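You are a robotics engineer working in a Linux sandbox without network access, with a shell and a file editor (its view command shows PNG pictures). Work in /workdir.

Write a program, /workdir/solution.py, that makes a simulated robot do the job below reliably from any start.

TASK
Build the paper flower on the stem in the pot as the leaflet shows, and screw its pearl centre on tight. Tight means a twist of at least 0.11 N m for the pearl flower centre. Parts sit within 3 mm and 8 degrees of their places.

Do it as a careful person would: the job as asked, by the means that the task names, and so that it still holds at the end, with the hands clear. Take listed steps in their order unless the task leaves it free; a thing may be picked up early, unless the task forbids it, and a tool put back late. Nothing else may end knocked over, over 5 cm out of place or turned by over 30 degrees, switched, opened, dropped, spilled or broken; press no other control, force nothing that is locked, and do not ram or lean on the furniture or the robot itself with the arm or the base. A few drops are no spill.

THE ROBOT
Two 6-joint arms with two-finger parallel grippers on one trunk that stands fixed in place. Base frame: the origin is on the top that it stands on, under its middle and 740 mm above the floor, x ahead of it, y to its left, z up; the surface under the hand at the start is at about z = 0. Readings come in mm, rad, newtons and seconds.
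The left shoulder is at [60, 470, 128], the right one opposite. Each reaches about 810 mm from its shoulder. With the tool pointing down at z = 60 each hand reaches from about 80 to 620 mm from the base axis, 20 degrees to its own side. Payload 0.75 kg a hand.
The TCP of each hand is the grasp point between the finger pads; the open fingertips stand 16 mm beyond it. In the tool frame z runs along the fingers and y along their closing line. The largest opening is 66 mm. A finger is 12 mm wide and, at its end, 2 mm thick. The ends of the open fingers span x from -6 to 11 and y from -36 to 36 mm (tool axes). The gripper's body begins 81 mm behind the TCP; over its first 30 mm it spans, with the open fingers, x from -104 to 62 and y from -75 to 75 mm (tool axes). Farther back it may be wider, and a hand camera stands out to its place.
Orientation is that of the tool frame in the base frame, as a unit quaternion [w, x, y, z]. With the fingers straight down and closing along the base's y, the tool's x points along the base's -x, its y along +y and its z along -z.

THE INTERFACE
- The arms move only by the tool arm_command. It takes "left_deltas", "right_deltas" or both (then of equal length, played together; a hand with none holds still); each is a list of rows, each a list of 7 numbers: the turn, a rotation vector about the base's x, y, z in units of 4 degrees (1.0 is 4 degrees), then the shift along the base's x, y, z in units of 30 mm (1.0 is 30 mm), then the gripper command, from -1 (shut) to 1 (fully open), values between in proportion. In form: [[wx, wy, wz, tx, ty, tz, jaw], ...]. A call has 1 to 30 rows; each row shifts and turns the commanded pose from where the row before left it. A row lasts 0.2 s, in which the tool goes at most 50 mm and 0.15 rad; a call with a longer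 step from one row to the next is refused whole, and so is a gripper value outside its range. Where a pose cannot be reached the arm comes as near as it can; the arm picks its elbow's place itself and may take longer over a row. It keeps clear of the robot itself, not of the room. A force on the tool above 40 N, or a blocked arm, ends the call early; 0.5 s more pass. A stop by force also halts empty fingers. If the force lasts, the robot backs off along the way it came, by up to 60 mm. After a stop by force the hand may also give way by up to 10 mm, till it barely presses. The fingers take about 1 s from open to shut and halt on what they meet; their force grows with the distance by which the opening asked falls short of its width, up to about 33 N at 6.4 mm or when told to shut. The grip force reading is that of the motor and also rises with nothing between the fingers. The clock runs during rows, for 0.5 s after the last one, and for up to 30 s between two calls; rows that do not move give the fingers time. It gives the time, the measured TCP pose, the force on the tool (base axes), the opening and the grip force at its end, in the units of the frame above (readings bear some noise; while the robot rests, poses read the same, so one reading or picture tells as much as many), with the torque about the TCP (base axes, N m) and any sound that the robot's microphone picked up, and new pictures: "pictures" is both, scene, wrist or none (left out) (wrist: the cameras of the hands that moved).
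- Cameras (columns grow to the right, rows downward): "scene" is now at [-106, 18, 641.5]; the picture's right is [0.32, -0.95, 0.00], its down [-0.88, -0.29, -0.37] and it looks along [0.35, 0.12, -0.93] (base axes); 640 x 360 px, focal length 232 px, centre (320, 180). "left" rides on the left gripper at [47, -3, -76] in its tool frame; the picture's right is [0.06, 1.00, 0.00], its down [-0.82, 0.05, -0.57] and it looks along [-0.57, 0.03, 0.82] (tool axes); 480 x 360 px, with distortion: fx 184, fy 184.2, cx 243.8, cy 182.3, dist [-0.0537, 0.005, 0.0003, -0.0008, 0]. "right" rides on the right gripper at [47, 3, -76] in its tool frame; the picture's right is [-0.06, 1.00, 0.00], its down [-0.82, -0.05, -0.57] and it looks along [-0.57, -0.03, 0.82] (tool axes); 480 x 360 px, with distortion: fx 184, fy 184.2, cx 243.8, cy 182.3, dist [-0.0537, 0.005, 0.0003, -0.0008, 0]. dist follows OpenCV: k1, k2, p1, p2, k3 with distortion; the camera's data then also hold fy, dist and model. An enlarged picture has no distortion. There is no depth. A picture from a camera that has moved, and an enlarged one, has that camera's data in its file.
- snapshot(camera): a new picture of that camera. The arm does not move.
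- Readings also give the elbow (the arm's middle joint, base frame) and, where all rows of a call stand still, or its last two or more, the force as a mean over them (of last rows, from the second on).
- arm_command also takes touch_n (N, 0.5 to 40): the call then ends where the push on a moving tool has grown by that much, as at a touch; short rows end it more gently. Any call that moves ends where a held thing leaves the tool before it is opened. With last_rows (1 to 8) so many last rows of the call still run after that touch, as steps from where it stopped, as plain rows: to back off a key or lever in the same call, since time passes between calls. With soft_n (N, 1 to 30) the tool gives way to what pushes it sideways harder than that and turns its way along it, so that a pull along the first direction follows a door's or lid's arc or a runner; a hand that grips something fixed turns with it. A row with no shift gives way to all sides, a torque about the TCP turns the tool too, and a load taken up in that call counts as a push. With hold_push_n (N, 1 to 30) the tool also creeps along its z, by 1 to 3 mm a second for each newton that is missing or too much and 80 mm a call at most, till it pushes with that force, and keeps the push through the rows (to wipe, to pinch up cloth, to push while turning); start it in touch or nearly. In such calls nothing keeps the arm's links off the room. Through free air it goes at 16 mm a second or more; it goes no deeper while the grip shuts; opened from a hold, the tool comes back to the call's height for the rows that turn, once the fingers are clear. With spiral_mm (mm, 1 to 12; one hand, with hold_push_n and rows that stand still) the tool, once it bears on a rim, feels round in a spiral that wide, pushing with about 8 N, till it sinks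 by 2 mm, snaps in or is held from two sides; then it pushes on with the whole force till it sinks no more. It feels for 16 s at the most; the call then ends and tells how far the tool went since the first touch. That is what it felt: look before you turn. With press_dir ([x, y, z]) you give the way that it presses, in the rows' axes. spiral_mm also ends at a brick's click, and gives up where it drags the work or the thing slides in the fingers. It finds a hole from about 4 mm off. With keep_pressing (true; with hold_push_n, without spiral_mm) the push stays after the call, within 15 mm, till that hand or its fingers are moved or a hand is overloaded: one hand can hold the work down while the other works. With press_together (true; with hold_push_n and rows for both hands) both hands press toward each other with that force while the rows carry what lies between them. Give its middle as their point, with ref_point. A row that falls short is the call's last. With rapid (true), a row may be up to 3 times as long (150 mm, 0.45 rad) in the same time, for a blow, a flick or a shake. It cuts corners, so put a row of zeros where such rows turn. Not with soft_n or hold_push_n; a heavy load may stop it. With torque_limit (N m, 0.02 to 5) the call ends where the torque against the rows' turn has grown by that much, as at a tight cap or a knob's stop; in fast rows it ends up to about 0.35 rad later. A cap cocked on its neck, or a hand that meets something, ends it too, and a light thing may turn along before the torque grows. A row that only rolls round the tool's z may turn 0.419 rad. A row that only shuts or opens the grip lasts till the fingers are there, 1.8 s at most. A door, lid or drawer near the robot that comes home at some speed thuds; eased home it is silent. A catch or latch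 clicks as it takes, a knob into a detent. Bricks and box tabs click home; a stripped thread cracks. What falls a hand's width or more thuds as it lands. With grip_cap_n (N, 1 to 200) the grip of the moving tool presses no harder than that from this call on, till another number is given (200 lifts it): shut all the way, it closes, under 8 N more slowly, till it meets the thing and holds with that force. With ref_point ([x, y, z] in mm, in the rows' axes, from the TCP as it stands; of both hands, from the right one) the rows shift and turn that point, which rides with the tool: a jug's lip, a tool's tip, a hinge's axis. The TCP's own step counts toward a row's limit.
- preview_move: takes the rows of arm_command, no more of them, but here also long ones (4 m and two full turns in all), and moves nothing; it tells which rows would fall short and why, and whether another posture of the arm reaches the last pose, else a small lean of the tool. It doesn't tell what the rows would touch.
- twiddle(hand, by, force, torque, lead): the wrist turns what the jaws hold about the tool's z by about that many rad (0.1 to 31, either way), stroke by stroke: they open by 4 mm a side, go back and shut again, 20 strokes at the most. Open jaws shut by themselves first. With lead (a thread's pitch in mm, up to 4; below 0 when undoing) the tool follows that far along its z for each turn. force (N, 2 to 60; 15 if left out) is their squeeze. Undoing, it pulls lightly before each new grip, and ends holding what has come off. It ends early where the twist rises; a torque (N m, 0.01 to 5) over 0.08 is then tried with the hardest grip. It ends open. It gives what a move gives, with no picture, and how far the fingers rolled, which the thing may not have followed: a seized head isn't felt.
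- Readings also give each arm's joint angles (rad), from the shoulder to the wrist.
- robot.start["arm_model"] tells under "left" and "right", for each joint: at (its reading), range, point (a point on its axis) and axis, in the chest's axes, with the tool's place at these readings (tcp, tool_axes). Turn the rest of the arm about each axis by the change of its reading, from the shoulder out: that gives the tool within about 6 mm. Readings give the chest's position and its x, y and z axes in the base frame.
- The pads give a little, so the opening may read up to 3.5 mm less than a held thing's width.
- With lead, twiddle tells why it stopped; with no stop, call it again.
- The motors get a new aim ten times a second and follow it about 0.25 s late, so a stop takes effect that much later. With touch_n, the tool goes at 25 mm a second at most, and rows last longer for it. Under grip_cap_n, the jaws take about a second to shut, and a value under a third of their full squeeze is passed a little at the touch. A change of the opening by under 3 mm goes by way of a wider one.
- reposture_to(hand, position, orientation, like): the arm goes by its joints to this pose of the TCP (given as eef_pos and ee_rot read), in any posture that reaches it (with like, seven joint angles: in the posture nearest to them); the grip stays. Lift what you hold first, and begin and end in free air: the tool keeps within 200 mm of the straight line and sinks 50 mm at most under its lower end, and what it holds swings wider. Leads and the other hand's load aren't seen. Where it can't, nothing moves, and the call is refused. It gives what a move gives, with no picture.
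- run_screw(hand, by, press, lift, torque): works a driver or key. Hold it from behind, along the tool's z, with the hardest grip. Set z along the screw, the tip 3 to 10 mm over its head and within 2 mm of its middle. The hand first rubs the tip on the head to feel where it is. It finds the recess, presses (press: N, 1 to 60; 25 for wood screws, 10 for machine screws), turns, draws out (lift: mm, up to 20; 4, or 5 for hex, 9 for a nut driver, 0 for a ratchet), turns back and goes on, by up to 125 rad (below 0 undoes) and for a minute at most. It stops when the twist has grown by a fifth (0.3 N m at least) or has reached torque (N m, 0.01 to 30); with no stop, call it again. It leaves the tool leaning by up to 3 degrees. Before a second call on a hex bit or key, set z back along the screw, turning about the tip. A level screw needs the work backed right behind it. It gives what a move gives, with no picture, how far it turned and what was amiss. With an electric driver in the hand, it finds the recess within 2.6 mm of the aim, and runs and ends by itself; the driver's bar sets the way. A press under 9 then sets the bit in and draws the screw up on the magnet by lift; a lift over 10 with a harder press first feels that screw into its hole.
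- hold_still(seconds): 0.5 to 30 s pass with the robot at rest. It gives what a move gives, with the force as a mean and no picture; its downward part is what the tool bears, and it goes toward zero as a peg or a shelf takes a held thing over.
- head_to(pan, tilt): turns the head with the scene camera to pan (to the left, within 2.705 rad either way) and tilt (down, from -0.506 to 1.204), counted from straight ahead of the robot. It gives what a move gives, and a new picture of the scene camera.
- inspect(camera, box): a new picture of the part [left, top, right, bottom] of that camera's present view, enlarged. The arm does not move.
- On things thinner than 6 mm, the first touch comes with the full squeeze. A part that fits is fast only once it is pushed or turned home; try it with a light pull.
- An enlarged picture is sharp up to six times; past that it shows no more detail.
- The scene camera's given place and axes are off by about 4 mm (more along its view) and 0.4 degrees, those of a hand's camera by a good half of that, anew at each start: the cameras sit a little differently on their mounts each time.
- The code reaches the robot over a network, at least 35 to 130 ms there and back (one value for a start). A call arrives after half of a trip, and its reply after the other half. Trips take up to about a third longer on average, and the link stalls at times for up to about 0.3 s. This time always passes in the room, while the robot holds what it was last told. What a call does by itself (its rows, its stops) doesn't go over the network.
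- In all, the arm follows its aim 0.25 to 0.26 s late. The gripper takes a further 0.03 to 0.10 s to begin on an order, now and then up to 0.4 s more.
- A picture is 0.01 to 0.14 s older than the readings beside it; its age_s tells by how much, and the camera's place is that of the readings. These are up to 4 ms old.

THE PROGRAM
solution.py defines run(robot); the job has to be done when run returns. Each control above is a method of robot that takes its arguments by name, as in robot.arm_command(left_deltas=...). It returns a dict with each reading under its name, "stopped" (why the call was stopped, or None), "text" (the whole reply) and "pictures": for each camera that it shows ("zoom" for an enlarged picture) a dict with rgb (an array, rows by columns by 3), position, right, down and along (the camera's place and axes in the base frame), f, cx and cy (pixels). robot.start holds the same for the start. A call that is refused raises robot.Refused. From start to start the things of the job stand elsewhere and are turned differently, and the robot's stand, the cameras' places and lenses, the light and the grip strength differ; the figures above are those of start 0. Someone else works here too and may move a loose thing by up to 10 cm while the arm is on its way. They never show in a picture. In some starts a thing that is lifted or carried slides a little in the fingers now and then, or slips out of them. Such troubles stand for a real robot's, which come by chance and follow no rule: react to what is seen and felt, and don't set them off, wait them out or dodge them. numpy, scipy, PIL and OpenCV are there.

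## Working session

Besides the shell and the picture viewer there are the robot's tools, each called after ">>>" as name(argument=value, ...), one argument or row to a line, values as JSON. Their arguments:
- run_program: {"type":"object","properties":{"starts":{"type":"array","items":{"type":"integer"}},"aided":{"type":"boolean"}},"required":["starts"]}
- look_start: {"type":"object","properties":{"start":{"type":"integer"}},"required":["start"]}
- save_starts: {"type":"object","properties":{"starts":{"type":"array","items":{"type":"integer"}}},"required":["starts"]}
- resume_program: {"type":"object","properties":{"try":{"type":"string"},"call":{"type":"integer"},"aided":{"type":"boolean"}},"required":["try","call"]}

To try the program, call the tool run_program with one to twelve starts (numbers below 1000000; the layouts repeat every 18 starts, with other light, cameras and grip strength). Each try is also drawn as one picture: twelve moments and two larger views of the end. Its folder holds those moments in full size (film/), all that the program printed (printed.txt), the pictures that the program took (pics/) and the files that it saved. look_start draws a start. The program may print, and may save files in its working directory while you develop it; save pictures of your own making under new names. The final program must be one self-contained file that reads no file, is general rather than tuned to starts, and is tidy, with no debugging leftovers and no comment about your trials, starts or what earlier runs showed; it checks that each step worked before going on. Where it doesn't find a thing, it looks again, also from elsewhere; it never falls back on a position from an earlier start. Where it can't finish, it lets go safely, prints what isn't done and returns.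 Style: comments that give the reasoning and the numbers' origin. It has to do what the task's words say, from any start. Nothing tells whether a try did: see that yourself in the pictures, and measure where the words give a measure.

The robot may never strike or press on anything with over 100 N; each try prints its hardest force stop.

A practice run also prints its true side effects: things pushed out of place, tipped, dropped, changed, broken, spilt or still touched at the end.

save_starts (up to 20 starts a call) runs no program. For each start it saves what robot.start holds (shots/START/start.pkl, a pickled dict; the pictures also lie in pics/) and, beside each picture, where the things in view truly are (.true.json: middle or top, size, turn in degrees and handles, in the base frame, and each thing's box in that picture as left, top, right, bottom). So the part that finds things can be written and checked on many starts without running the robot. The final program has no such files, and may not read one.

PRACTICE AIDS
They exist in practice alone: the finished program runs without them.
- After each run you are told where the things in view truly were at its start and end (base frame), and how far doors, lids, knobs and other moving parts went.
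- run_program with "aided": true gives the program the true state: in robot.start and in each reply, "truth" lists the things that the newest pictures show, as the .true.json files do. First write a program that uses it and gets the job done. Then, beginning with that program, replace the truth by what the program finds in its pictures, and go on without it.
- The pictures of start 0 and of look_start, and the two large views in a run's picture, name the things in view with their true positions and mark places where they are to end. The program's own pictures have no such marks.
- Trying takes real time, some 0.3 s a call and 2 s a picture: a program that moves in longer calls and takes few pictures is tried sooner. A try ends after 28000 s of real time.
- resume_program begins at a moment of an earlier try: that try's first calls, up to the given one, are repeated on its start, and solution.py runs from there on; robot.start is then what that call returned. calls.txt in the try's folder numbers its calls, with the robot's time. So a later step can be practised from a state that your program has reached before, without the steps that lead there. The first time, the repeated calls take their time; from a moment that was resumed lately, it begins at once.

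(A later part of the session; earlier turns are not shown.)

```bash
cd /workdir && cat src/30_motion.py
```

```text
# ------------------------------------------------------------------------------------------------
# Moving the arms
# ------------------------------------------------------------------------------------------------

class Setback(Exception):
    """A step did not work. The caller looks again and retries, or gives up."""


FULL_OPENING = 66.0
EASE = 6.0  # the open fingers stand so far off a hub
# The hand without its fingers as balls (x, y, z, radius in tool axes), read off side views of it:
# rail, camera, bracket, motor, wrist.
HAND_BALLS = np.array([[2, y, -86, 22] for y in (-60, -30, 0, 30, 60)]
                      + [[52, 0, -83, 12], [33, 0, -88, 10], [-89, 0, -116, 30], [-55, 0, -122, 22],
                         [-10, 0, -115, 30], [0, 0, -160, 38], [0, 0, -200, 40]], float)
# One finger; y counts outward from its pad.
FINGER_BALLS = np.array([[3, 1, 11, 5], [3, 4, 0, 10], [3, 9, -20, 17], [3, 14, -46, 27]], float)
STIFFNESS = np.array([250, 250, 280, 60, 90, 10]) * 1e3  # N mm per rad of each joint, measured by pressing on the bench
NO_LOAD = np.zeros((0, 4))
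# What is fixed to the bench, as upright cylinders (x, y, radius, bottom, top): the foot, clamp and
# leaning pole of the head's mast, and the arms' feet.
FIXTURES = np.array([[0, 0, 52, 0, 25], [0, 0, 40, 0, 95]]
                    + [[-0.25 * z + 10, 0, 32, z, z + 60] for z in range(60, 660, 60)]
                    + [[60, y, radius, 0, top] for y in (-470, 470) for radius, top in ((102, 22), (68, 170))], float)
# Boxes (low corner, high corner): the back and side walls; and, with y counted from the middle of the
# left board, the neighbour's end of the bench with its tray of shirts.
WALLS = np.array([[[735, -999, 0], [999, 999, 999]], [[-999, -999, 0], [999, -640, 999]]], float)
NEIGHBOUR = np.array([[[195, 170, 0], [600, 999, 50]], [[205, 185, 0], [600, 999, 130]]], float)
LEAFLET_SIZE = (420, 297)  # A3
LEAFLET_STAND = shift(z=8) @ turn(1, 30 * DEG)  # its easel, seen from the middle of the lower edge


def box_gap(points, low, high):
    beyond = np.maximum(low - points, points - high)
    return norm(np.maximum(beyond, 0), axis=-1) + np.minimum(beyond.max(-1), 0)


class Room:
    """What the arms have to keep clear of."""

    def __init__(self):
        self.boxes = WALLS
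        self.leaflet = None
        self.things = {}  # upright cylinders for each thing
        self.arms = {}

    @property
    def stem(self):
        return self.things[POT][0, :2]

    def gap(self, balls, ignore=()):
        """Least distance between a set of balls and all things and arms that are not to be ignored."""
        points = balls[..., :3]
        gap = np.min([box_gap(points, *box) for box in self.boxes], 0)
        if self.leaflet is not None:
            half, height = LEAFLET_SIZE[0] / 2, LEAFLET_SIZE[1]
            gap = np.minimum(gap, box_gap(apply(inverse(self.leaflet), points), [0, -half, -8], [200, half, height]))
        for x, y, radius, bottom, top in np.concatenate(
                [FIXTURES] + [shape for thing, shape in self.things.items() if thing not in ignore]):
            aside = np.hypot(points[..., 0] - x, points[..., 1] - y) - radius
            above = np.maximum(points[..., 2] - top, bottom - points[..., 2])
            gap = np.minimum(gap, np.where((aside > 0) & (above > 0), np.hypot(aside, above), np.maximum(aside, above)))
        for other in self.arms.values():
            if other.hand not in ignore:
                for *centre, radius in other.balls(other.q, FULL_OPENING):
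                    gap = np.minimum(gap, norm(points - centre, axis=-1) - radius - 10)
        return (gap - balls[..., 3]).min(-1)


class Arm:
    """One arm, steered by its joints so that their friction can be allowed for."""

    def __init__(self, robot, hand, calibration, room):
        self.robot, self.hand, self.calibration, self.room = robot, hand, calibration, room
        self.chain = calibration.chains[hand]
        self.side = np.sign(self.chain.shoulder[1])
        self.opening = FULL_OPENING  # as last ordered
        self.held, self.hold = None, None  # the part in the fingers, and its pose in tool axes
        self.note(robot.start)
        self.aim = self.q - np.mean(self.dead_band(self.q), 0)  # where the motors are taken to be aiming
        self.aim_weight = 2  # how many moves' worth of evidence there is for that
        room.arms[hand] = self

    def note(self, reply):
        self.q = read_joints(self.hand, reply)
        self.width = reply[self.hand + "_gripper_width"]
        self.roll_torque = -self.chain.forward(self.q)[:3, 2] @ reply[self.hand + "_wrist_torque"]  # of the last joint

    @property
    def tool(self):
        return self.calibration.true_tool(self.hand, self.q)

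    @property
    def load(self):
        """Balls of what is held, in tool axes."""
        return self.held.balls_at(self.hold) if self.held else NO_LOAD

    def joints_for(self, tool):
        return self.calibration.joints_for(self.hand, tool)

    def dead_band(self, q):
        """Reading minus aim of each joint after turning up, and after turning down (measured by
        stepping each to and fro). In between, friction holds the joint."""
        low = np.zeros(np.shape(q)) + [-3.3, -5.3, -5.4, -3.3, -2.7, -3.7]
        high = np.zeros(np.shape(q)) + [2.8, 14.1, 5.5, 3.3, 5.7, 3.7]
        low[..., 1:3] += [28, 7] * self.chain.levers(q)  # sag and friction grow with the load
        high[..., 1:3] += [85, 25] * self.chain.levers(q)
        return low / 1000, high / 1000

    def balls(self, q, opening, load=None):
        """Fingers, hand, forearm, upper arm and load as balls in the base frame."""
        fingers = (FINGER_BALLS + [0, opening / 2, 0, 0])[:, None] * [[1, 1, 1, 1], [1, -1, 1, 1]]
        local = np.concatenate([fingers.reshape(-1, 4), HAND_BALLS, self.load if load is None else load])
        elbow, wrist, _ = self.chain.links(q)
        links = ([wrist + (elbow - wrist) * share for share in (0.15, 0.3, 0.5, 0.75, 1)]
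                 + [elbow + (self.chain.shoulder - elbow) * 0.3])
        centres = np.concatenate([np.stack(links, -2),
                                  apply(self.calibration.true_tool(self.hand, q), local[:, :3])], -2)
        radii = np.broadcast_to(np.r_[36, 34, 30, 34, 42, 34, local[:, 3]], centres.shape[:-1])
        return np.concatenate([centres, radii[..., None]], -1)

    def reserve(self, q):
        """How far (rad) the posture is from a joint's end, a straight elbow or a straight wrist."""
        ends = np.minimum(q - self.chain.limits[:, 0], self.chain.limits[:, 1] - q).min(-1)
        return np.min([ends - 0.04, q[..., 2] - self.chain.crank - 0.3, q[..., 4] - 0.3], 0)

    def clearance(self, q, opening=None, load=None, ignore=(), floor=True):
        """Least distance (mm) of the arm from the room and from itself; far below 0 if out of reach.
        Without floor, the fingertips and the load may come down to the bench."""
        balls = self.balls(q, max(self.opening, self.width) if opening is None else opening, load)
        body = balls[..., 10:14 + len(HAND_BALLS), :]  # from the fingers' roots to the wrist
        low = balls if floor else body
        gap = np.minimum(self.room.gap(balls, (self.hand, *ignore)), (low[..., 2] - low[..., 3]).min(-1) - BOARD_TOP)
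        for k in range(3):
            apart = norm(body[..., :-3, :3] - balls[..., k:k + 1, :3], axis=-1) - body[..., :-3, 3]
            gap = np.minimum(gap, 3 * (apart.min(-1) - balls[..., k, 3]))  # known well, so it counts threefold
        return np.where(self.reserve(q) > 0, gap, -999)

    def follow(self, path, leave=()):
        """Play joint waypoints, one a row. A joint that is to turn is aimed at the edge of its dead band,
        any other at the middle, where it stays put. The joints listed in leave keep their aims."""
        held, sense, aims = self.q.copy(), np.zeros(6), [self.aim]
        for q in np.clip(path, *(self.chain.limits + [0.015, -0.015]).T):
            turning = (abs(q - held) > 0.001) | ((q - held) * sense > 0)
            sense = np.where(turning, np.sign(q - held), sense)
            held = np.where(turning, q, held)
            low, high = self.dead_band(held)
            aim = held - (low + high) / 2 + sense * (high - low) / 2
            aim[list(leave)] = self.aim[list(leave)]
            aims += list(self.spaced(aims[-1], aim, 48, 0.145))
        return self.play(aims[1:] + aims[-1:])  # the arm needs a row more to get there

    def rest(self):
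        """Take the pull off all joints, so that the arm does not creep on."""
        self.follow([self.q])

    def play(self, aims):
        """Send the motors through these aims."""
        for first in range(0, len(aims), 30):
            part = np.array([self.aim, *aims[first:first + 30]])
            poses = self.chain.forward(part)
            rows = np.c_[rotvec(poses[1:] @ inverse(poses[:-1])) / (4 * DEG), np.diff(poses[:, :3, 3], axis=0) / 30,
                         np.full(len(part) - 1, 2 * self.opening / FULL_OPENING - 1)]
            reply = self.robot.arm_command(**{self.hand + "_deltas": rows.tolist()})
            self.note(reply)
            self.aim = part[-1]
            if reply["stopped"] or "as far as the arm can" in reply["text"]:
                self.lose_aim()
                break
        return reply

    def lose_aim(self):
        """The robot has set the aim by itself, to where the arm was."""
        self.aim, self.aim_weight = self.q - np.clip(0, *self.dead_band(self.q)), 0.3

    def mend_aim(self, before):
        """After a free move, each joint that turned shows where the motors are really aiming.
        Stick-slip scatters that by 4 mrad, so it is averaged over the moves."""
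        low, high = self.dead_band(self.q)
        lag = self.q - self.aim
        expected = np.where(self.q - before > 0.003, low, np.where(self.q - before < -0.003, high, np.clip(lag, low, high)))
        self.aim_weight = min(self.aim_weight + 1, 25) if abs(lag - expected).max() < 0.05 else 1.3
        self.aim = self.aim + (lag - expected) / self.aim_weight

    def spaced(self, start, end, stride, angle):
        """Waypoints after start, so close that the tool moves by stride (mm) and angle at most."""
        poses = self.chain.forward(np.linspace(start, end, 9))
        need = max(norm(np.diff(poses[:, :3, 3], axis=0), axis=1).max() / stride,
                   norm(rotvec(poses[1:] @ inverse(poses[:-1])), axis=1).max() / angle, abs(end - start).max() / 8 / 0.15)
        return np.linspace(start, end, int(need * 8) + 2)[1:]

    def free_move(self, path):
        before = self.q if len(path) < 3 else path[-3]
        reply = self.follow(path)
        if reply["stopped"]:
            raise Setback(f"the {self.hand} arm was stopped: {reply['stopped']}")
        self.mend_aim(before if len(path) < 3 else before + self.q - path[-1])

    def line_to(self, tool, stride):
        start = self.tool
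        count = int(max(norm((tool - start)[:3, 3]) / stride, norm(rotvec(tool @ inverse(start))) / 0.08)) + 1
        path = self.joints_for(np.array([between(start, tool, (k + 1) / count) for k in range(count)]))
        if self.reserve(path).min() < min(self.reserve(self.q), 0) - 0.12:
            raise Setback(f"the {self.hand} arm cannot reach that far")
        return path

    def glide(self, tool, stride=12.0):
        """Move the tool on a straight line."""
        self.free_move(self.line_to(tool, stride))
        self.rest()

    def rise(self, height):
        """Take the tool straight up to that height, or as far as it reaches and stays clear."""
        path = self.joints_for(shift(z=np.arange(0, max(height - self.tool[2, 3], 1), 12.0)) @ self.tool)
        gaps = self.clearance(path, ignore=[POT] if norm(self.tool[:2, 3] - self.room.stem) < 40 else [], floor=False)
        path = path[np.logical_and.accumulate(gaps >= min(gaps[0] - 4, 4))][1:]
        if len(path) and gaps[0] > -900:
            self.free_move(path)

    def rates(self, point, q):
        """How fast a point of the tool moves with each joint (mm per rad)."""
        places = apply(self.calibration.true_tool(self.hand, q + np.eye(7, 6) * 1e-3), point)
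        return (places[:6] - places[6]) * 1e3

    @property
    def strain(self):
        """How far each joint's aim lies beyond what friction accounts for: it presses on something."""
        low, high = self.dead_band(self.q)
        return self.aim - np.clip(self.aim, self.q - high, self.q - low)

    def nudge(self, point, step):
        """Move a point of the tool a little or, where it is held back, press that much harder. The shoulder
        lowers it. The two light wrist joints steer it: they stick least, and on their short lever a slip counts least."""
        turns = self.strain
        turns[[1, 3, 4]] += np.linalg.solve(self.rates(point, self.q)[[1, 3, 4]].T, step)
        turns[1] *= step[2] != 0
        self.follow([self.q + turns], leave=(0, 2, 5))

    def settle(self, point, target, tolerance):
        """Bring a point of the tool over the target."""
        for _ in range(8):
            miss = (target - apply(self.tool, point)) * [1, 1, 0]
            if norm(miss) < tolerance:
                break
            self.nudge(point, 0.8 * miss)

    def feed(self, point, target, force):
        """Lower a point of the tool to the target in small steps, steering it back onto the plumb line each time:
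        on a chamfer the soft wrist would swerve and jam. Gives up at about that force (N). Tells whether it got there."""
        stalls = 0
        for _ in range(40):
            miss = target - apply(self.tool, point)
            stalled = -self.strain[1] * STIFFNESS[1] / self.rates(point, self.q)[1, 2] > force
            stalls += stalled
            if miss[2] > -0.5 or stalls > 3:
                break
            self.nudge(point, np.r_[np.clip(miss[:2], -1.5, 1.5), -0.1 if stalled else max(miss[2], -2)])
        return miss[2] > -0.5

    def route(self, goal):
        """Corners of a clear way through joint space: direct, or by one or two postures in between."""
        ends = np.array([self.q, goal])
        margins = np.minimum(self.clearance(ends) - 2, 20)
        places = self.chain.forward(ends)[:, :3, 3]

        def clear(a, b):
            # 20 mm are kept, except next to an end that itself has less.
            path = np.linspace(a, b, 28, axis=-2)
            away = norm(self.chain.forward(path)[..., None, :3, 3] - places, axis=-1)
            return (self.clearance(path) > np.minimum((margins + away / 6).min(-1), 20)).all(-1)

        def length(a, b):
            return norm((a - b) * [3, 3, 2, 1, 1, 0.7], axis=-1)

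        if clear(*ends):
            return [goal]
        random = np.random.default_rng(0)
        vias = (self.q + (goal - self.q) * random.uniform(-0.1, 1.1, (1500, 6)) + random.uniform(0.1, 1, (1500, 1))
                * random.normal([0, -0.4, 0, 0, 0, 0], [0.3, 0.3, 0.4, 0.3, 0.4, 0.3], (1500, 6)))
        vias = vias[self.clearance(vias) > 20]
        vias = vias[np.argsort(length(self.q, vias) + length(vias, goal))]
        firsts, seconds = [], []
        for batch in np.array_split(vias, 30):
            there, back = clear(self.q, batch), clear(batch, goal)
            if (there & back).any():
                return [batch[there & back][0], goal]
            firsts, seconds = firsts + list(batch[there][:2]), seconds + list(batch[back][:2])
            if len(firsts) > 5 and len(seconds) > 5:
                pairs = np.array(list(itertools.product(firsts[-6:], seconds[-6:])))
                pairs = pairs[clear(pairs[:, 0], pairs[:, 1])]
                if len(pairs):
                    return [*pairs[0], goal]
        raise Setback(f"no clear way for the {self.hand} arm")

    def travel(self, goal):
        """Go to a posture by a clear way."""
        for _ in range(3):
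            corners = [self.q] + self.route(goal)
            path = np.concatenate([self.spaced(a, b, 35, 0.125) for a, b in zip(corners, corners[1:])])
            self.free_move(path)
            if abs(self.q - goal).max() < 0.03:
                return
        raise Setback(f"the {self.hand} arm does not get to its goal")

    def park(self):
        """Up and out to its own side, where the arm hides nothing from the head."""
        goal = self.chain.solve(shift(250, 480 * self.side, 300) @ turn(1, 165 * DEG))
        if abs(self.q - goal).max() > 0.1:
            self.travel(goal)

    def set_opening(self, opening):
        self.opening = opening
        rows = [[0.0] * 6 + [2 * opening / FULL_OPENING - 1]] * 2
        self.note(self.robot.arm_command(**{self.hand + "_deltas": rows}))

    def release(self):
        self.set_opening(2 * (self.held.radius + EASE))
        self.held = None

    @property
    def grips(self):
        return -4.5 < self.width - 2 * self.held.radius < 2.5  # the pads give by up to 3.5 mm

    def check_grip(self):
        if not self.grips:
            raise Setback(f"the {self.held.name} is not in the fingers")


class Eyes:
    """Takes pictures."""

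    def __init__(self, robot, calibration, room):
        self.robot, self.calibration, self.room = robot, calibration, room
        self.wide = {camera: View(picture, camera, calibration) for camera, picture in robot.start["pictures"].items()}

    def turn_head(self, pan, tilt):
        picture = self.robot.head_to(pan=pan, tilt=tilt)["pictures"]["scene"]
        self.wide["scene"] = View(picture, "scene", self.calibration)
        return self.wide["scene"]

    def snapshot(self, camera):
        self.wide[camera] = View(self.robot.snapshot(camera=camera)["pictures"][camera], camera, self.calibration)
        return self.wide[camera]

    def zoom(self, camera, points):
        """An enlarged picture that holds these points."""
        wide = self.wide[camera]
        if camera == "scene":
            pose = self.calibration.camera_poses([wide])[0]
        else:
            pose = self.room.arms[camera].tool @ self.calibration.mount(camera)
        pixels = np.clip(wide.project(points, pose), 0, wide.size)
        size = wide.size * np.clip((np.ptp(pixels, axis=0) / wide.size).max(), 1 / 6, 0.95)  # sharp up to six times
        corner = np.clip((pixels.min(0) + pixels.max(0) - size) / 2, 0, wide.size - size)
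        box = np.round(np.r_[corner, corner + size]).astype(int).tolist()
        return View(self.robot.inspect(camera=camera, box=box)["pictures"]["zoom"], camera, self.calibration)

    def zoom_on(self, camera, centre, radius):
        return self.zoom(camera, centre + np.r_[circle(radius, 0, 12), [UP * radius, -UP * radius]])
```

```bash
cd /workdir && cat src/40_shapes.py src/45_held.py
```

```text
# ------------------------------------------------------------------------------------------------
# The things of the job, and how their poses are read from pictures.
# Sizes and colours (hue in degrees, saturation) were measured in close-up pictures.
# ------------------------------------------------------------------------------------------------

GREEN, CREAM, GRAVEL = (104, 0.5), (38, 0.1), (40, 0.13)
GOLD, BRASS, SHADED_BRASS = (43, 0.65), (41, 1.1), (43, 0.9)
HOLE = 4.53  # radius of the hole in every hub
STEM_RADIUS, STEM_TOP, THREAD_LENGTH = 4.0, 198.0, 15.5
POT_RADIUS, SOIL_RADIUS, SOIL_TOP = 60.0, 54.0, 71.0
FALLEN = 45 * DEG  # a part that tilts by more lies on its side or on its head

# A piece of outline: points, points just ahead of them (anticlockwise round the inside, as the eye
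# sees it), the inside's colour (None: brighter than outside), and how true the model is there (mm).
Line = namedtuple("Line", "points ahead colour spread")
Sighting = namedtuple("Sighting", "pose quality view")


def rim(radius, z, count, colour, spread, sense=1):
    points = circle(radius, z, count)
    return Line(points, apply(turn(2, 0.01 * sense), points), colour, spread)


def piece(line, keep):
    return line._replace(points=line.points[keep], ahead=line.ahead[keep])


def silhouette(corners, eye, count, colour, spread):
    """The outline of a convex body, given by points of its surface."""
    rays = corners - eye
    along = unit(rays.mean(0))
    right = unit(np.cross(along, [0.3, 0.5, 0.1]))
    flat = 1000 * rays @ np.array([right, np.cross(right, along)]).T / (rays @ along)[:, None]
    loop = cv2.convexHull(flat.astype(np.float32), returnPoints=False)[:, 0]
    loop = np.r_[loop, loop[0]]
    way = np.r_[0, np.cumsum(norm(np.diff(flat[loop], axis=0), axis=1))]
    points, ahead = (np.array([np.interp((np.arange(count) + lead) * way[-1] / count, way, values)
                               for values in corners[loop].T]).T for lead in (0.4, 0.45))
    return Line(points, ahead, colour, spread)


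def lathe(profile, count=48):
    return np.concatenate([circle(radius, z, count) for radius, z in profile])


def tilts(angle, count):
    return [turn(2, heading) @ turn(1, angle) @ turn(2, -heading) for heading in np.arange(count) * 2 * np.pi / count]


class Part:
    """A loose part. Its own z runs up its hole, from the lower face."""

    radius = height = 12.0  # of the hub, by which it is held
    fold = 1  # it looks the same so many times in a turn
    cell = 1.2  # grain of the coarse search (mm)

    def __init__(self, name, colour, span):
        self.name, self.colour, self.span = name, colour, span

    @property
    def middle(self):
        return UP * self.height / 2

    def balls_at(self, pose):
        """Its bulk, for keeping clear of things."""
        centres = apply(pose, self.balls[:, :3])
        return np.concatenate([centres, np.zeros_like(centres[..., :1]) + self.balls[:, 3:]], -1)

    def lying(self, attitude):
        """Its pose, so turned, on a level surface through the origin."""
        lowest = apply(attitude, lathe([(self.radius, 0), (self.radius, self.height)]) - self.middle)[:, 2].min()
        return shift(z=-lowest) @ attitude @ shift(*-self.middle)

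    def end_face(self, eye):
        """Hole and edge of the end that shows."""
        z, sense = (self.height, 1) if eye[2] > self.height / 2 else (0, -1)
        if abs(unit(eye - UP * z)[2]) < 0.3:
            return []
        return [rim(HOLE, z, 32, None, 0.1, -sense), rim(self.radius, z, 48, None, 0.1, sense)]


class Ring(Part):
    """A hub with leaves or petals. edge: points (outward, sideways, up) along one side of a petal, to its tip."""

    def __init__(self, name, colour, fold, edge):
        super().__init__(name, colour, edge[-1][0])
        self.fold, self.cell = fold, 1.0 + self.span / 80
        spline, round_about = CubicSpline(np.linspace(0, 1, len(edge)), edge), turn(2, np.arange(fold) * 2 * np.pi / fold)
        shares = np.linspace(0.05, 0.92, 48 // fold)
        self.petals = [apply(round_about, np.r_[spline(shares - lead), spline(shares + lead) * [1, -1, 1]]).reshape(-1, 3)
                       for lead in (0, 0.01)]
        outward, width, up = max(edge, key=lambda point: point[1])
        blades = apply(round_about, [[outward, 0, up / 2], [self.span - 0.8 * width, 0, up / 2]]).reshape(-1, 3)
        self.balls = np.r_[[[0, 0, 4, 14]], np.c_[blades, np.full(2 * fold, width)]]

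    def lines(self, eye):
        points, ahead = self.petals if eye[2] > 0 else self.petals[::-1]
        return self.end_face(eye) + [Line(points, ahead, self.colour, 1.0)]  # petals differ by a millimetre or two

    def attitudes(self):
        return [lean @ turn(2, yaw) for lean in [np.eye(4), turn(0, np.pi)] + tilts(16 * DEG, 6)
                for yaw in np.arange(0, 360 / self.fold, 10) * DEG]


class Sleeve(Part):
    radius, height = 10.0, 45.0
    balls = np.array([[0, 0, z, 13] for z in (8, 22, 37)], float)

    def lines(self, eye):
        face = self.end_face(eye)  # it is brighter than the wall, but not than the bench behind it
        return (face[:1] + [piece(edge, edge.points[:, :2] @ eye[:2] > 200) for edge in face[1:]]
                + [silhouette(lathe([(10, 0), (10, 45)]), eye, 70, self.colour, 0.2)])

    def attitudes(self):
        return [np.eye(4)] + tilts(15 * DEG, 6) + tilts(90 * DEG, 24)[:12]


class Pearl(Part):
    """A white dome on a twelve-sided gold band. Its y runs across two of the flats."""

    radius, height, fold, cell = 13.5, 13.6, 12, 0.8
    balls = np.array([[0, 0, 10, 17]], float)
    BAND = apply(turn(2, 15 * DEG), lathe([(13.2, 0), (14, 0.8), (14, height)], 12))
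    DOME = lathe([(12.8 * np.cos(angle), 14.2 + 11 * np.sin(angle)) for angle in np.arange(0, 90, 6) * DEG], 64)

    def lines(self, eye):
        whole = silhouette(np.r_[self.BAND, self.DOME], eye, 110, GOLD, 0.12)
        on_band = whole.points[:, 2] < self.height + 0.1
        if eye[2] > self.height:
            return [piece(whole, on_band), silhouette(self.DOME, eye, 90, None, 0.12)]
        return [piece(whole, on_band), piece(whole._replace(colour=None), ~on_band)]

    def attitudes(self):
        return [np.eye(4), turn(2, 15 * DEG)] + tilts(20 * DEG, 8) + tilts(90 * DEG, 16)


class Uncoloured:
    """A shape against a background that may have any colour, also its own."""

    def __init__(self, shape):
        self.shape, self.middle = shape, shape.middle

    def lines(self, eye):
        return [line._replace(colour=ANY) for line in self.shape.lines(eye)]


class Covered:
    """A ring whose hub is hidden by what sits on it."""

    def __init__(self, ring):
        self.ring, self.middle, self.cell = ring, ring.middle, ring.cell

    def lines(self, eye):
        return self.ring.lines(eye)[-1:]


class Fingers:
    """The ends of the two black fingers in tool axes, as their own hand's camera sees them."""

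    middle = FINGERTIPS
    CORNERS = np.array([[11, 7.6, 3.4], [8.8, 1.6, 15.4], [8.8, 0, 15.4], [-1.3, 0, 15.4], [-3, 0.4, 3.4]])

    def __init__(self, width):
        self.width = width

    def lines(self, eye):
        along = np.r_[np.linspace(0.1, 0.9, 8), 1.5, np.linspace(2.1, 2.9, 10), np.linspace(3.1, 3.5, 4)]
        return [Line(*((np.array([np.interp(along - lead * side, range(5), values) for values in self.CORNERS.T]).T
                        + [0, self.width / 2, 0]) * [1, side, 1] for lead in (0, 0.01)), None, 0.1) for side in (1, -1)]


class Thread:
    """The brass end of the stem, down to whatever is stacked round it. The origin is at the foot of the pot."""

    middle, cell, span = UP * (STEM_TOP - 6), 0.5, 14.0

    def __init__(self, stack_top=SOIL_TOP):
        self.corners = lathe([(3.8, max(stack_top, STEM_TOP - THREAD_LENGTH)), (3.8, STEM_TOP - 1.6), (3.1, STEM_TOP)])

    def lines(self, eye):
        return [silhouette(self.corners, eye, 60, BRASS, 0.15)]


class Pot:
    """Known by its gravel and its stem."""

    name, colour, span, cell, middle = "pot", GRAVEL, SOIL_RADIUS, 1.8, UP * SOIL_TOP

    def lines(self, eye):
        shaft = lathe([(STEM_RADIUS, SOIL_TOP + 60), (STEM_RADIUS, STEM_TOP - THREAD_LENGTH)])
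        return [rim(SOIL_RADIUS, SOIL_TOP, 90, GRAVEL, 0.8), silhouette(shaft, eye, 40, GREEN, 0.4),
                silhouette(Thread().corners, eye, 20, BRASS, 0.4)]


POT = Pot()
LEAVES = Ring("leaf pair", (114, 0.6), 2, [(21.9, 9.5, 1.1), (35.5, 16.8, 2.4), (47.7, 21.4, 6.2),
                                           (61.4, 20.8, 11.7), (74.7, 11.8, 17.2), (83.5, 0, 22.3)])
SLEEVE = Sleeve("sleeve", GREEN, 16.0)
CALYX = Ring("calyx", (170, 0.65), 5, [(19, 7.5, 1.1), (25, 10, 1.2), (31.5, 11.8, 1.9),
                                       (38.1, 10.5, 3.4), (43.6, 6.5, 4.9), (49.2, 0, 6.8)])
PURPLE = Ring("purple ring", (-97, 0.4), 6, [(46, 25.5, 11.4), (51.2, 25.1, 15.1), (59.4, 21.9, 19.7),
                                             (67.3, 15, 24.3), (71.6, 6.7, 26.8), (72.7, 0, 28.2)])
PINK = Ring("pink ring", (-5, 0.45), 6, [(37.5, 20.5, 8.1), (43.4, 19.6, 11.5), (48.2, 17.2, 14.3),
                                         (51.8, 13.8, 16.6), (55.4, 8.8, 18.9), (57.9, 0, 20.8)])
WHITE = Ring("white ring", CREAM, 5, [(26.2, 17.8, 3), (31.5, 17, 5.8), (35.2, 15.1, 8),
                                      (38, 12.3, 9.8), (40.7, 7.5, 11.8), (42.2, 0, 12.8)])
STAMENS = Ring("stamen ring", (44, 0.75), 12, [(21.2, 5.7, 3.3), (21.8, 2.9, 3.3), (22, 0, 3.3)])
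PEARL = Pearl("pearl", CREAM, 14.0)
PARTS = (LEAVES, SLEEVE, CALYX, PURPLE, PINK, WHITE, STAMENS, PEARL)  # the leaflet's steps 2 to 9


def upright(part, pose):
    """The same pose without the tilt that a part on the stem cannot have; its upper face is what was seen best."""
    return shift(*apply(pose, UP * part.height) - UP * part.height) @ turn(2, yaw_of(pose))


def outline_of(shape, pose, view):
    return [line for line in shape.lines(apply(inverse(pose), view.eye)) if len(line.points)]


def outward(pixels, ahead):
    return unit(ahead - pixels)[:, ::-1] * [-1, 1]


def coarse_search(view, shape, poses, reach):
    """Slide each of these poses up to reach across a level plan of the view. Best first."""
    centre, cell = apply(poses[0], shape.middle), shape.cell
    outlines = []
    for pose in poses:
        outlines.append([(line.colour, *((view.on_level(view.project(apply(pose, points)), centre[2]) - centre)[:, :2] / cell
                                         for points in line[:2])) for line in outline_of(shape, pose, view)])
    size = int(max(abs(points).max() for outline in outlines for _, points, _ in outline)) + 4
    slack = int(reach / cell)
    steps = np.arange(-size - slack, size + slack + 1) * cell
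    pixels = view.project(centre + np.stack(np.meshgrid(steps, steps, 0, indexing="ij"), -1)[:, :, 0])
    plans = {colour: blur(sample(view.layer(colour), np.clip(pixels, 0, view.size - 1)), 0.8)
             for outline in outlines for colour, _, _ in outline}
    found = []
    for pose, outline in zip(poses, outlines):
        stencils = {colour: np.zeros((2 * size + 1,) * 2, np.float32) for colour, _, _ in outline}
        for colour, points, ahead in outline:
            for side in (-1, 1):  # a plan is a picture's mirror image, so outward() points inward here
                cells = np.round(points + 1.5 * side * outward(points, ahead)).astype(int) + size
                np.add.at(stencils[colour], tuple(cells.T), side * (0.6 if colour is None else 1))
        scores = sum(cv2.matchTemplate(plans[colour], stencil, cv2.TM_CCORR) for colour, stencil in stencils.items())
        _, score, _, (j, i) = cv2.minMaxLoc(scores)
        count = sum(len(points) for _, points, _ in outline)
        found.append(Sighting(shift((i - slack) * cell, (j - slack) * cell) @ pose, score / count, view))
    return sorted(found, key=lambda sighting: -sighting.quality)


def find_edges(view, line, pose, offset, reach):
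    """For each point of a line, the strongest edge across it: pixels, normals, and which were found."""
    pixels, ahead = (view.project(apply(pose, points)) + offset for points in line[:2])
    normals, layer = outward(pixels, ahead), view.layer(line.colour)
    profiles = sample(layer, pixels[:, None] + normals[:, None] * np.arange(-reach - 1, reach + 2.0)[:, None])
    nearness = 1 - 0.5 * np.linspace(-1, 1, 2 * reach + 1) ** 2
    drops = profiles[:, :-2] - profiles[:, 2:]
    places, heights = peaks((norm(drops, axis=2) if line.colour == ANY else drops) * nearness)
    edges = pixels + normals * (places - reach)[:, None]
    hidden = (sample(view.black, pixels - 4 * normals) > 0.5) | ~view.inside(pixels, reach + 2)
    return edges, normals, (heights > (0.035 if line.colour in (None, ANY) else 0.15)) & ~hidden, hidden


def fit_outline(views, shape, pose, spread, reaches=(2.5, 1.2, 0.6)):
    """Refine a pose by the edges in some views. spread: how far it may have to turn about, and shift along,
    the base's axes. The quality is the share of the unhidden outline that lies on an edge."""
    pivot = shift(*apply(pose, shape.middle))
    scales = [view.scale(pivot[:3, 3]) for view in views]
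    # Each further view may lie a little aside of the first, since the calibration is not perfect.
    aside = [1e-3] + [4 if view.camera != views[0].camera else 0.05 for view in views[1:]]
    spread = np.r_[spread, np.repeat(np.multiply(aside, scales), 2)]
    x = np.zeros(len(spread))

    def posed(x):
        return pivot @ motion(x[:6]) @ inverse(pivot) @ pose

    def misses(x):
        now = posed(x)
        return np.concatenate([((view.project(apply(now, points)) + offset - edges) * normals).sum(1)
                               for view, offset, (points, edges, normals) in zip(views, x[6:].reshape(-1, 2), matches)])

    for reach in reaches:
        matches, shown, total = [], 0, 0
        for view, scale, offset in zip(views, scales, x[6:].reshape(-1, 2)):
            pieces = []
            for line in outline_of(shape, posed(x), view):
                span = int(max(reach, 2.5 * line.spread) * scale) + 2
                edges, normals, found, hidden = find_edges(view, line, posed(x), offset, span)
                sigma = norm([line.spread * scale, (reach - reaches[-1]) * scale / 4, 0.3])
                pieces.append([line.points[found], edges[found], normals[found] / sigma])
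                shown, total = shown + (~hidden).sum(), total + len(hidden)
            matches.append([np.concatenate(column) for column in zip(*pieces)])
        x, _ = robust_fit(misses, x, spread, 4)
    return Sighting(posed(x), (abs(misses(x)) < 2).sum() / max(shown, 0.4 * total), views[0])


def recognise(view, shape, poses, reach, spread):
    """The best fit near any of these poses. A fallen thing is the less likely reading of a picture."""
    fits = [fit_outline([view], shape, guess.pose, spread) for guess in coarse_search(view, shape, poses, reach)[:4]]
    return max(fits, key=lambda fit: fit.quality - 0.04 * (tilt_of(fit.pose) > FALLEN))


def blobs(views, shape, grid, allowed, count):
    """Points of a level grid round which the views show a patch of the shape's colour and size."""
    width = 0.65 * shape.span / norm(grid[1, 0] - grid[0, 0])
    plan = np.zeros(grid.shape[:2], np.float32)
    for view in views:
        pixels = view.project(grid)
        shown = view.inside(pixels, 1) & (sample(cv2.dilate(view.black, disc(1)), pixels) == 0)
        values = np.where(shown, sample(view.layer(shape.colour), pixels), 99)
        ground = cv2.morphologyEx(values, cv2.MORPH_OPEN, disc(2 * width))
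        plan = np.maximum(plan, np.clip(values - ground, 0, 1) * shown * allowed)
    response = blur(plan, width) - blur(plan, 2 * width)
    for _ in range(count):
        _, height, _, (j, i) = cv2.minMaxLoc(response)
        if height > 0.04:
            yield grid[i, j]
        response[norm(grid - grid[i, j], axis=-1) < 1.2 * shape.span + 10] = 0


# ------------------------------------------------------------------------------------------------
# A held part, seen down its hole by the hand's own camera
# ------------------------------------------------------------------------------------------------

def window(view, *outlines, margin=0):
    """1 for the pixels inside all of these convex outlines, and margin pixels beyond."""
    mask = np.ones(view.rgb.shape[:2], np.uint8)
    for points in outlines:
        hull = cv2.convexHull(np.round(view.project(points) * 16).astype(np.int32))
        mask &= cv2.fillConvexPoly(np.zeros_like(mask), hull, 1, shift=4)
    return (cv2.dilate if margin > 0 else cv2.erode)(mask, disc(abs(margin))).astype(np.float32)


def slide(view, field, stencil, centre, reach):
    """Slide a stencil, drawn for a thing at centre, up to reach (mm) across the view: best score and centre."""
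    scale = view.scale(centre)
    slack = int(reach * scale)
    padded = cv2.copyMakeBorder(field, *[slack] * 4, cv2.BORDER_CONSTANT)
    _, score, _, best = cv2.minMaxLoc(cv2.matchTemplate(padded, stencil, cv2.TM_CCORR))
    return score, centre + view.pose[:3, :2] @ (np.array(best) - slack) / scale


def edge_field(view):
    """Anything may lie behind a held part, so an edge may have either sign. Squaring the gradient,
    as a complex number, keeps its line and drops its sign. Its size levels off at 1."""
    down, right = np.gradient(blur(np.log(view.rgb + 25), 2.0), axis=(0, 1))
    squared = ((right + 1j * down) ** 2).sum(-1)
    squared /= abs(squared) + 0.012 ** 2
    return np.dstack([squared.real, squared.imag]).astype(np.float32)


def slide_lines(view, field, pose, lines, reach):
    """Find these lines near their pose: the share of them that shows, and the pose's origin there."""
    pixels, ahead = (view.project(apply(pose, np.concatenate(points))) for points in list(zip(*lines))[:2])
    normals, shown = (outward(pixels, ahead) @ [1, 1j]) ** 2, view.inside(pixels)
    stencil = np.zeros_like(field)
    np.add.at(stencil, tuple(np.round(pixels[shown]).astype(int).T[::-1]), np.c_[normals.real, normals.imag][shown])
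    return slide(view, field, stencil / len(pixels), pose[:3, 3], reach)


def slide_in_depth(view, field, pose, lines, depths, reach):
    """The same, trying them so much farther from the eye: their size tells how far off they are."""
    ray = unit(pose[:3, 3] - view.eye)
    return max((slide_lines(view, field, shift(*ray * depth) @ pose, lines, reach) for depth in depths),
               key=lambda fit: fit[0])


def circles(*radii):
    return [rim(radius, 0, int(30 * radius), ANY, 0) for radius in radii]


def sight_hub(view, part, pose):
    """The upper face tells by its size how far off the part is; the hole's lower edge tells its axis."""
    height = part.height - 0.6  # its edges are chamfered
    field, face = edge_field(view), pose @ shift(z=height)
    for depths, reach in ((np.arange(-4, 10, 1.0), 8), (np.arange(-0.6, 0.7, 0.3), 0.5)):
        upper, face[:3, 3] = slide_in_depth(view, field, face, circles(part.radius, HOLE), depths, reach)
    field *= window(view, apply(face, circle(HOLE + 0.3, 0, 48)))[..., None]
    lower, bottom = slide_lines(view, field, face @ shift(z=-height), circles(HOLE), 1 + part.height / 6)
    tipping = motion([*np.cross(face[:3, 2], unit(face[:3, 3] - bottom)) @ face[:3, :3], 0, 0, 0])
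    return Sighting(face @ tipping @ shift(z=-height), min(upper, lower), view)


def sight_tip(view, part, pose, thread, foot):
    """Where the stem's foot is, by the brass that shows through the hole. None if too little does."""
    hole = window(view, *(apply(pose, circle(HOLE, z, 48)) for z in (0, part.height)), margin=-2)
    # The flat top counts little: it mirrors the colour of the part above it.
    stencil = window(view, foot + thread.corners) - 0.8 * window(view, foot + circle(3, STEM_TOP, 48))
    score, tip = slide(view, (view.layer(SHADED_BRASS) - 0.45) * hole, stencil, foot + UP * STEM_TOP, 9)
    return tip - UP * STEM_TOP if score > view.scale(tip) ** 2 else None  # two square millimetres of brass


def sight_pearl(view, pose, reach):
    """The pearl from close by. Its dome tells where it is; its band, how it leans and is turned."""
    dome = outline_of(PEARL, pose, view)[-1:]
    _, origin = slide_in_depth(view, edge_field(view), pose, dome, np.arange(-7.5, 8, 1.5), reach)
    pose = shift(*origin - pose[:3, 3]) @ pose
    fits = [fit_outline([view], Uncoloured(PEARL), pose @ turn(2, yaw), [0.05, 0.05, 0.1, 1, 1, 1.5], (1.2, 0.6, 0.3))
            for yaw in np.array([0, -10, 10]) * DEG]
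    return max(fits, key=lambda fit: fit.quality)


def triangulate(views, centre, radius, reach):
    """The centre of a level circle that shows within reach of this one in all views."""
    shares, across = [], []
    for view in views:
        share, point = slide_lines(view, edge_field(view), shift(*centre), circles(radius), reach)
        ray = unit(point - view.eye)
        shares.append(share)
        across.append(np.eye(3) - np.outer(ray, ray))
    centre = np.linalg.solve(sum(across), sum(flatten @ view.eye for flatten, view in zip(across, views)))
    stray = max(norm(flatten @ (centre - view.eye)) for flatten, view in zip(across, views))
    return Sighting(shift(*centre), np.median(shares) * (stray < 1), views[0])
```

```bash
cd /workdir && cat src/50_survey.py
```

```text
# ------------------------------------------------------------------------------------------------
# Keeping track of where everything is
# ------------------------------------------------------------------------------------------------

SURE = 0.55  # least quality of a fit: true ones have 0.7 and more, chance gives under 0.45
LOOSE = [0.2, 0.2, 0.2, 5, 5, 3]  # spreads (see fit_outline) for a thing that lies about,
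UPRIGHT = [0.004, 0.004, 0.2, 5, 5, 1]  # and for one that is known to be upright at a given height


def seat_of(part):
    """Height of a part's lower face in the finished flower."""
    return SOIL_TOP + sum(below.height for below in PARTS[:PARTS.index(part)])


def level_grid(z):
    return np.stack(np.meshgrid(np.arange(-60, 690, 3.0), np.arange(-620, 560, 3.0), [z], indexing="ij"), -1)[:, :, 0]


class Survey:
    """Finds the things with the head's camera and, where that fails, with the hands' cameras."""

    def __init__(self, eyes, calibration, room):
        self.eyes, self.calibration, self.room = eyes, calibration, room
        self.random = np.random.default_rng(0)
        self.stack = []  # the parts that are on the stem
        self.places = {}  # where the loose parts were last seen
        self.pot = None  # where its foot was last seen
        self.leaf_yaw = None  # the way the first leaf points
        self.overview = []  # the head's latest pictures of the whole bench

    def stand_back(self):
        """Clear the head's view. Anything may have moved since it last looked."""
        for arm in sorted(self.room.arms.values(), key=lambda arm: -arm.tool[2, 3]):
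            arm.park()
        self.overview = []

    def calibrate(self):
        calibration = self.calibration
        self.room.things[POT] = np.array([[300, -30, 220, 0, STEM_TOP]])  # until it is seen, it may be anywhere here
        self.stand_back()
        view = self.eyes.turn_head(0, 1.05)
        if not (calibration.find_boards(view) and calibration.add(view)):
            raise Setback("the two boards are not to be seen")
        self.room.boxes = np.r_[WALLS, NEIGHBOUR + calibration.board_poses()[0][:3, 3] * [0, 1, 0]]
        self.find_leaflet()
        for arm, board in zip(self.room.arms.values(), calibration.board_poses()):
            good = 0
            for _ in range(20):
                target = board[:3, 3] * [1, self.random.uniform(0, 1), 1]
                if good < 9 and self.look_at(arm, target, self.random.uniform(300, 420), (5, 35)):
                    if arm.hand not in calibration.fingertips:
                        self.sight_fingers(arm)
                    good += calibration.add(self.eyes.snapshot(arm.hand))
            if good < 6:
                raise Setback(f"the {arm.hand} hand's camera does not make out the boards")
            arm.park()

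    def sight_fingers(self, arm):
        """Where the fingertips show in the picture fixes the camera's seat on the hand."""
        view = self.eyes.zoom_on(arm.hand, apply(arm.tool, FINGERTIPS), arm.width / 2 + 10)
        fit = fit_outline([view], Fingers(arm.width), arm.tool, [0.003] * 3 + [3] * 3, (8, 4, 1.5, 0.6))
        if fit.quality > SURE:
            self.calibration.fingertips[arm.hand] = apply(inverse(view.pose) @ fit.pose, FINGERTIPS)

    def bench_views(self):
        if not self.overview:
            self.overview = [self.eyes.zoom("scene", list(itertools.product(xs, ys, [0])))
                             for xs in ((-40, 320), (260, 620)) for ys in ((-560, 10), (-50, 480))]
        return self.overview

    def find_leaflet(self):
        """By the purple in its pictures: steps 5 and 7 and the ring of the view from above."""
        view = self.eyes.zoom("scene", list(itertools.product((470, 640), (-470, 300), (0, 200))))
        purple = blur(view.layer((PURPLE.colour[0], 0.25)), 3)
        rings = [(-126, 42, 28, 3), (-126, 42, 14, -2), (-126, 42, 40, -1), (152, 143, 7, 1), (-50, 103, 7, 0.3)]
        points = np.concatenate([circle(radius, 0, 8)[:, ::-1] + [0, y, z] for y, z, radius, _ in rings])
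        weights = np.repeat([weight for *_, weight in rings], 8) / 8
        x, y, yaw = np.meshgrid(np.arange(440, 640, 5), np.arange(-340, 200, 5), np.arange(-15, 16, 1.5) * DEG)
        poses = shift(x.ravel(), y.ravel()) @ turn(2, yaw.ravel()) @ LEAFLET_STAND
        scores = np.concatenate([sample(purple, view.project(apply(batch, points))) @ weights
                                 for batch in np.array_split(poses, 20)])
        if scores.max() < 0.4:
            raise Setback("the leaflet is not to be seen")
        self.room.leaflet = poses[scores.argmax()]

    def guesses(self, shape, point):
        """The poses that the shape may have near this point, and their spread."""
        if shape is POT:
            return [shift(*point[:2])], UPRIGHT
        if shape in self.stack:
            yaws = np.arange(0, 360 / shape.fold, 8) * DEG
            return list(shift(*point[:2], seat_of(shape)) @ turn(2, yaws)), UPRIGHT
        spot = shift(*point[:2], self.calibration.floor(point))
        return [spot @ shape.lying(attitude) for attitude in shape.attitudes()], LOOSE

    def sight(self, camera, shape, point):
        """A close look for the shape near this point."""
        poses, spread = self.guesses(shape, point)
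        radius = 130 if shape is POT else 1.2 * shape.span + 25
        view = self.eyes.zoom_on(camera, apply(poses[0], shape.middle), radius)
        return recognise(view, Covered(shape) if shape in self.stack[:-1] else shape, poses, 15 + shape.span / 3, spread)

    def examine(self, camera, shape, point):
        sighting = self.sight(camera, shape, point)
        return sighting if sighting.quality > SURE else None

    def search(self, views, shape):
        """Examine the likeliest places in these views, best first."""
        loose = shape is not POT and shape not in self.stack
        grid = level_grid(apply(self.guesses(shape, np.zeros(3))[0][0], shape.middle)[2])
        spots = np.concatenate([grid, np.zeros_like(grid[..., :1])], -1)[..., None, :]
        allowed = self.room.gap(spots, (*HANDS, shape) if loose else (*HANDS, *self.room.things)) > -3
        ranked, points = [], list(blobs(views, shape, grid, allowed, 6))
        if not loose and self.pot is not None:  # what lies on a ring spoils its patch of colour
            points += list(self.pot + circle(75, grid[0, 0, 2], 7))
        for point in points:
            view = min(views, key=lambda view: abs(view.project(point) / view.size - 0.5).max())
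            ranked.append(coarse_search(view, shape, self.guesses(shape, point)[0], 15 + shape.span / 2)[0])
        for guess in sorted(ranked, key=lambda guess: -guess.quality)[:3]:
            sighting = guess.quality > 0.15 and self.examine(guess.view.camera, shape, apply(guess.pose, shape.middle))
            if sighting:
                return sighting
        return None

    def look_at(self, arm, target, distance, slant, count=3):
        """Bring a hand's camera to that distance from the target, slant degrees (from, to) off the vertical.
        Of count random clear postures it takes the nearest. Tells whether it got there."""
        first, second = turn(2, self.random.uniform(-np.pi, np.pi, (2, 200)))
        tools = (shift(*target) @ first @ turn(1, self.random.uniform(*slant, 200) * DEG) @ second
                 @ shift(z=distance) @ turn(1, np.pi) @ shift(*-self.calibration.mount(arm.hand)[:3, 3]))
        postures = arm.joints_for(tools)
        postures = postures[arm.clearance(postures) > 25][:count]
        try:
            arm.travel(min(postures, key=lambda q: norm(q - arm.q), default=arm.q))
        except Setback:
            return False
        return len(postures) > 0

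    def glance(self, shape, last):
        """The head looks where the thing last was, then all over the bench."""
        return last is not None and self.examine("scene", shape, last) or self.search(self.bench_views(), shape)

    def find(self, shape, last):
        """If the head does not see the thing, the hands look for it from above."""
        sighting = self.glance(shape, last)
        spots = [[x, y, 0] for x in (440, 150) for y in (-20, -280, 260)]
        for spot in np.array(([] if last is None else [last] * 2) + spots, float):
            if sighting:
                break
            arm = self.room.arms["left" if spot[1] > 0 else "right"]
            self.stand_back()
            if self.look_at(arm, spot * [1, 1, 0], 330, (0, 30)):
                sighting = self.search([self.eyes.snapshot(arm.hand)], shape)
        if not sighting:
            raise Setback(f"the {shape.name} is nowhere to be seen")
        return sighting

    def find_part(self, part):
        sighting = self.find(part, self.places.get(part))
        self.note_part(part, sighting.pose)
        return sighting

    def note_part(self, part, pose):
        self.places[part] = apply(pose, part.middle)
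        self.room.things[part] = np.array([[x, y, radius, 0, z + radius] for x, y, z, radius in part.balls_at(pose)])

    @property
    def thread(self):
        return Thread(seat_of(PARTS[len(self.stack)]))

    def find_pot(self):
        """By the widest ring of petals on it or, before there is one, by its gravel. While the brass end
        of the stem stands out from what is round it, that tells the place best."""
        marker = PURPLE if PURPLE in self.stack else CALYX if CALYX in self.stack else POT
        self.note_pot(self.find(marker, self.pot).pose[:3, 3])
        if STAMENS not in self.stack:
            view = self.eyes.zoom_on("scene", self.pot + Thread.middle, 25)
            end = recognise(view, self.thread, [shift(*self.pot)], 9, [1e-4] * 3 + [2, 2, 0.01])
            if end.quality > SURE:
                self.note_pot(end.pose[:3, 3])
        if self.stack:
            self.sight_leaves()

    def sight_leaves(self):
        """The petals hide up to half of their outline."""
        view = self.eyes.zoom_on("scene", self.pot + UP * (SOIL_TOP + 10), LEAVES.span + 10)
        leaves = recognise(view, Covered(LEAVES), self.guesses(LEAVES, self.pot)[0], 4, [1e-4, 1e-4, 0.2, 0.5, 0.5, 0.01])
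        if self.leaf_yaw is None:
            self.leaf_yaw = yaw_of(leaves.pose)
        if leaves.quality > 0.3:
            self.leaf_yaw += wrap(yaw_of(leaves.pose) - self.leaf_yaw, np.pi)

    def check_stack(self):
        """The pose of the part that was put on last. If it is not in its place, it counts as loose again."""
        part = self.stack[-1]
        try:
            self.find_pot()
            sighting = self.sight("scene", part, self.pot)
            # A part that hangs too high seems to stand off the stem by about as much.
            if part is not PEARL and (sighting.quality < 0.4 or norm((sighting.pose[:3, 3] - self.pot)[:2]) > 5):
                raise Setback(f"the {part.name} is not in its place on the stem")
        except Setback:
            self.stack.pop()
            raise
        return sighting.pose

    def take_stock(self):
        """Where everything is now, for keeping clear of it. What the head misses is sought when its turn comes."""
        self.stand_back()
        self.find_leaflet()
        self.find_pot()
        for part in PARTS[len(self.stack):]:
            if all(arm.held is not part for arm in self.room.arms.values()):
                sighting = self.glance(part, self.places.get(part))
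                if sighting:
                    self.note_part(part, sighting.pose)

    def note_pot(self, place):
        self.pot = place * [1, 1, 0]
        levels = [(POT_RADIUS, SOIL_TOP), (STEM_RADIUS, STEM_TOP)] + [
            (part.span, seat_of(part) + (part.balls[:, 2] + part.balls[:, 3]).max()) for part in self.stack]
        self.room.things[POT] = np.array([[*place[:2], radius, 0, top] for radius, top in levels])
```

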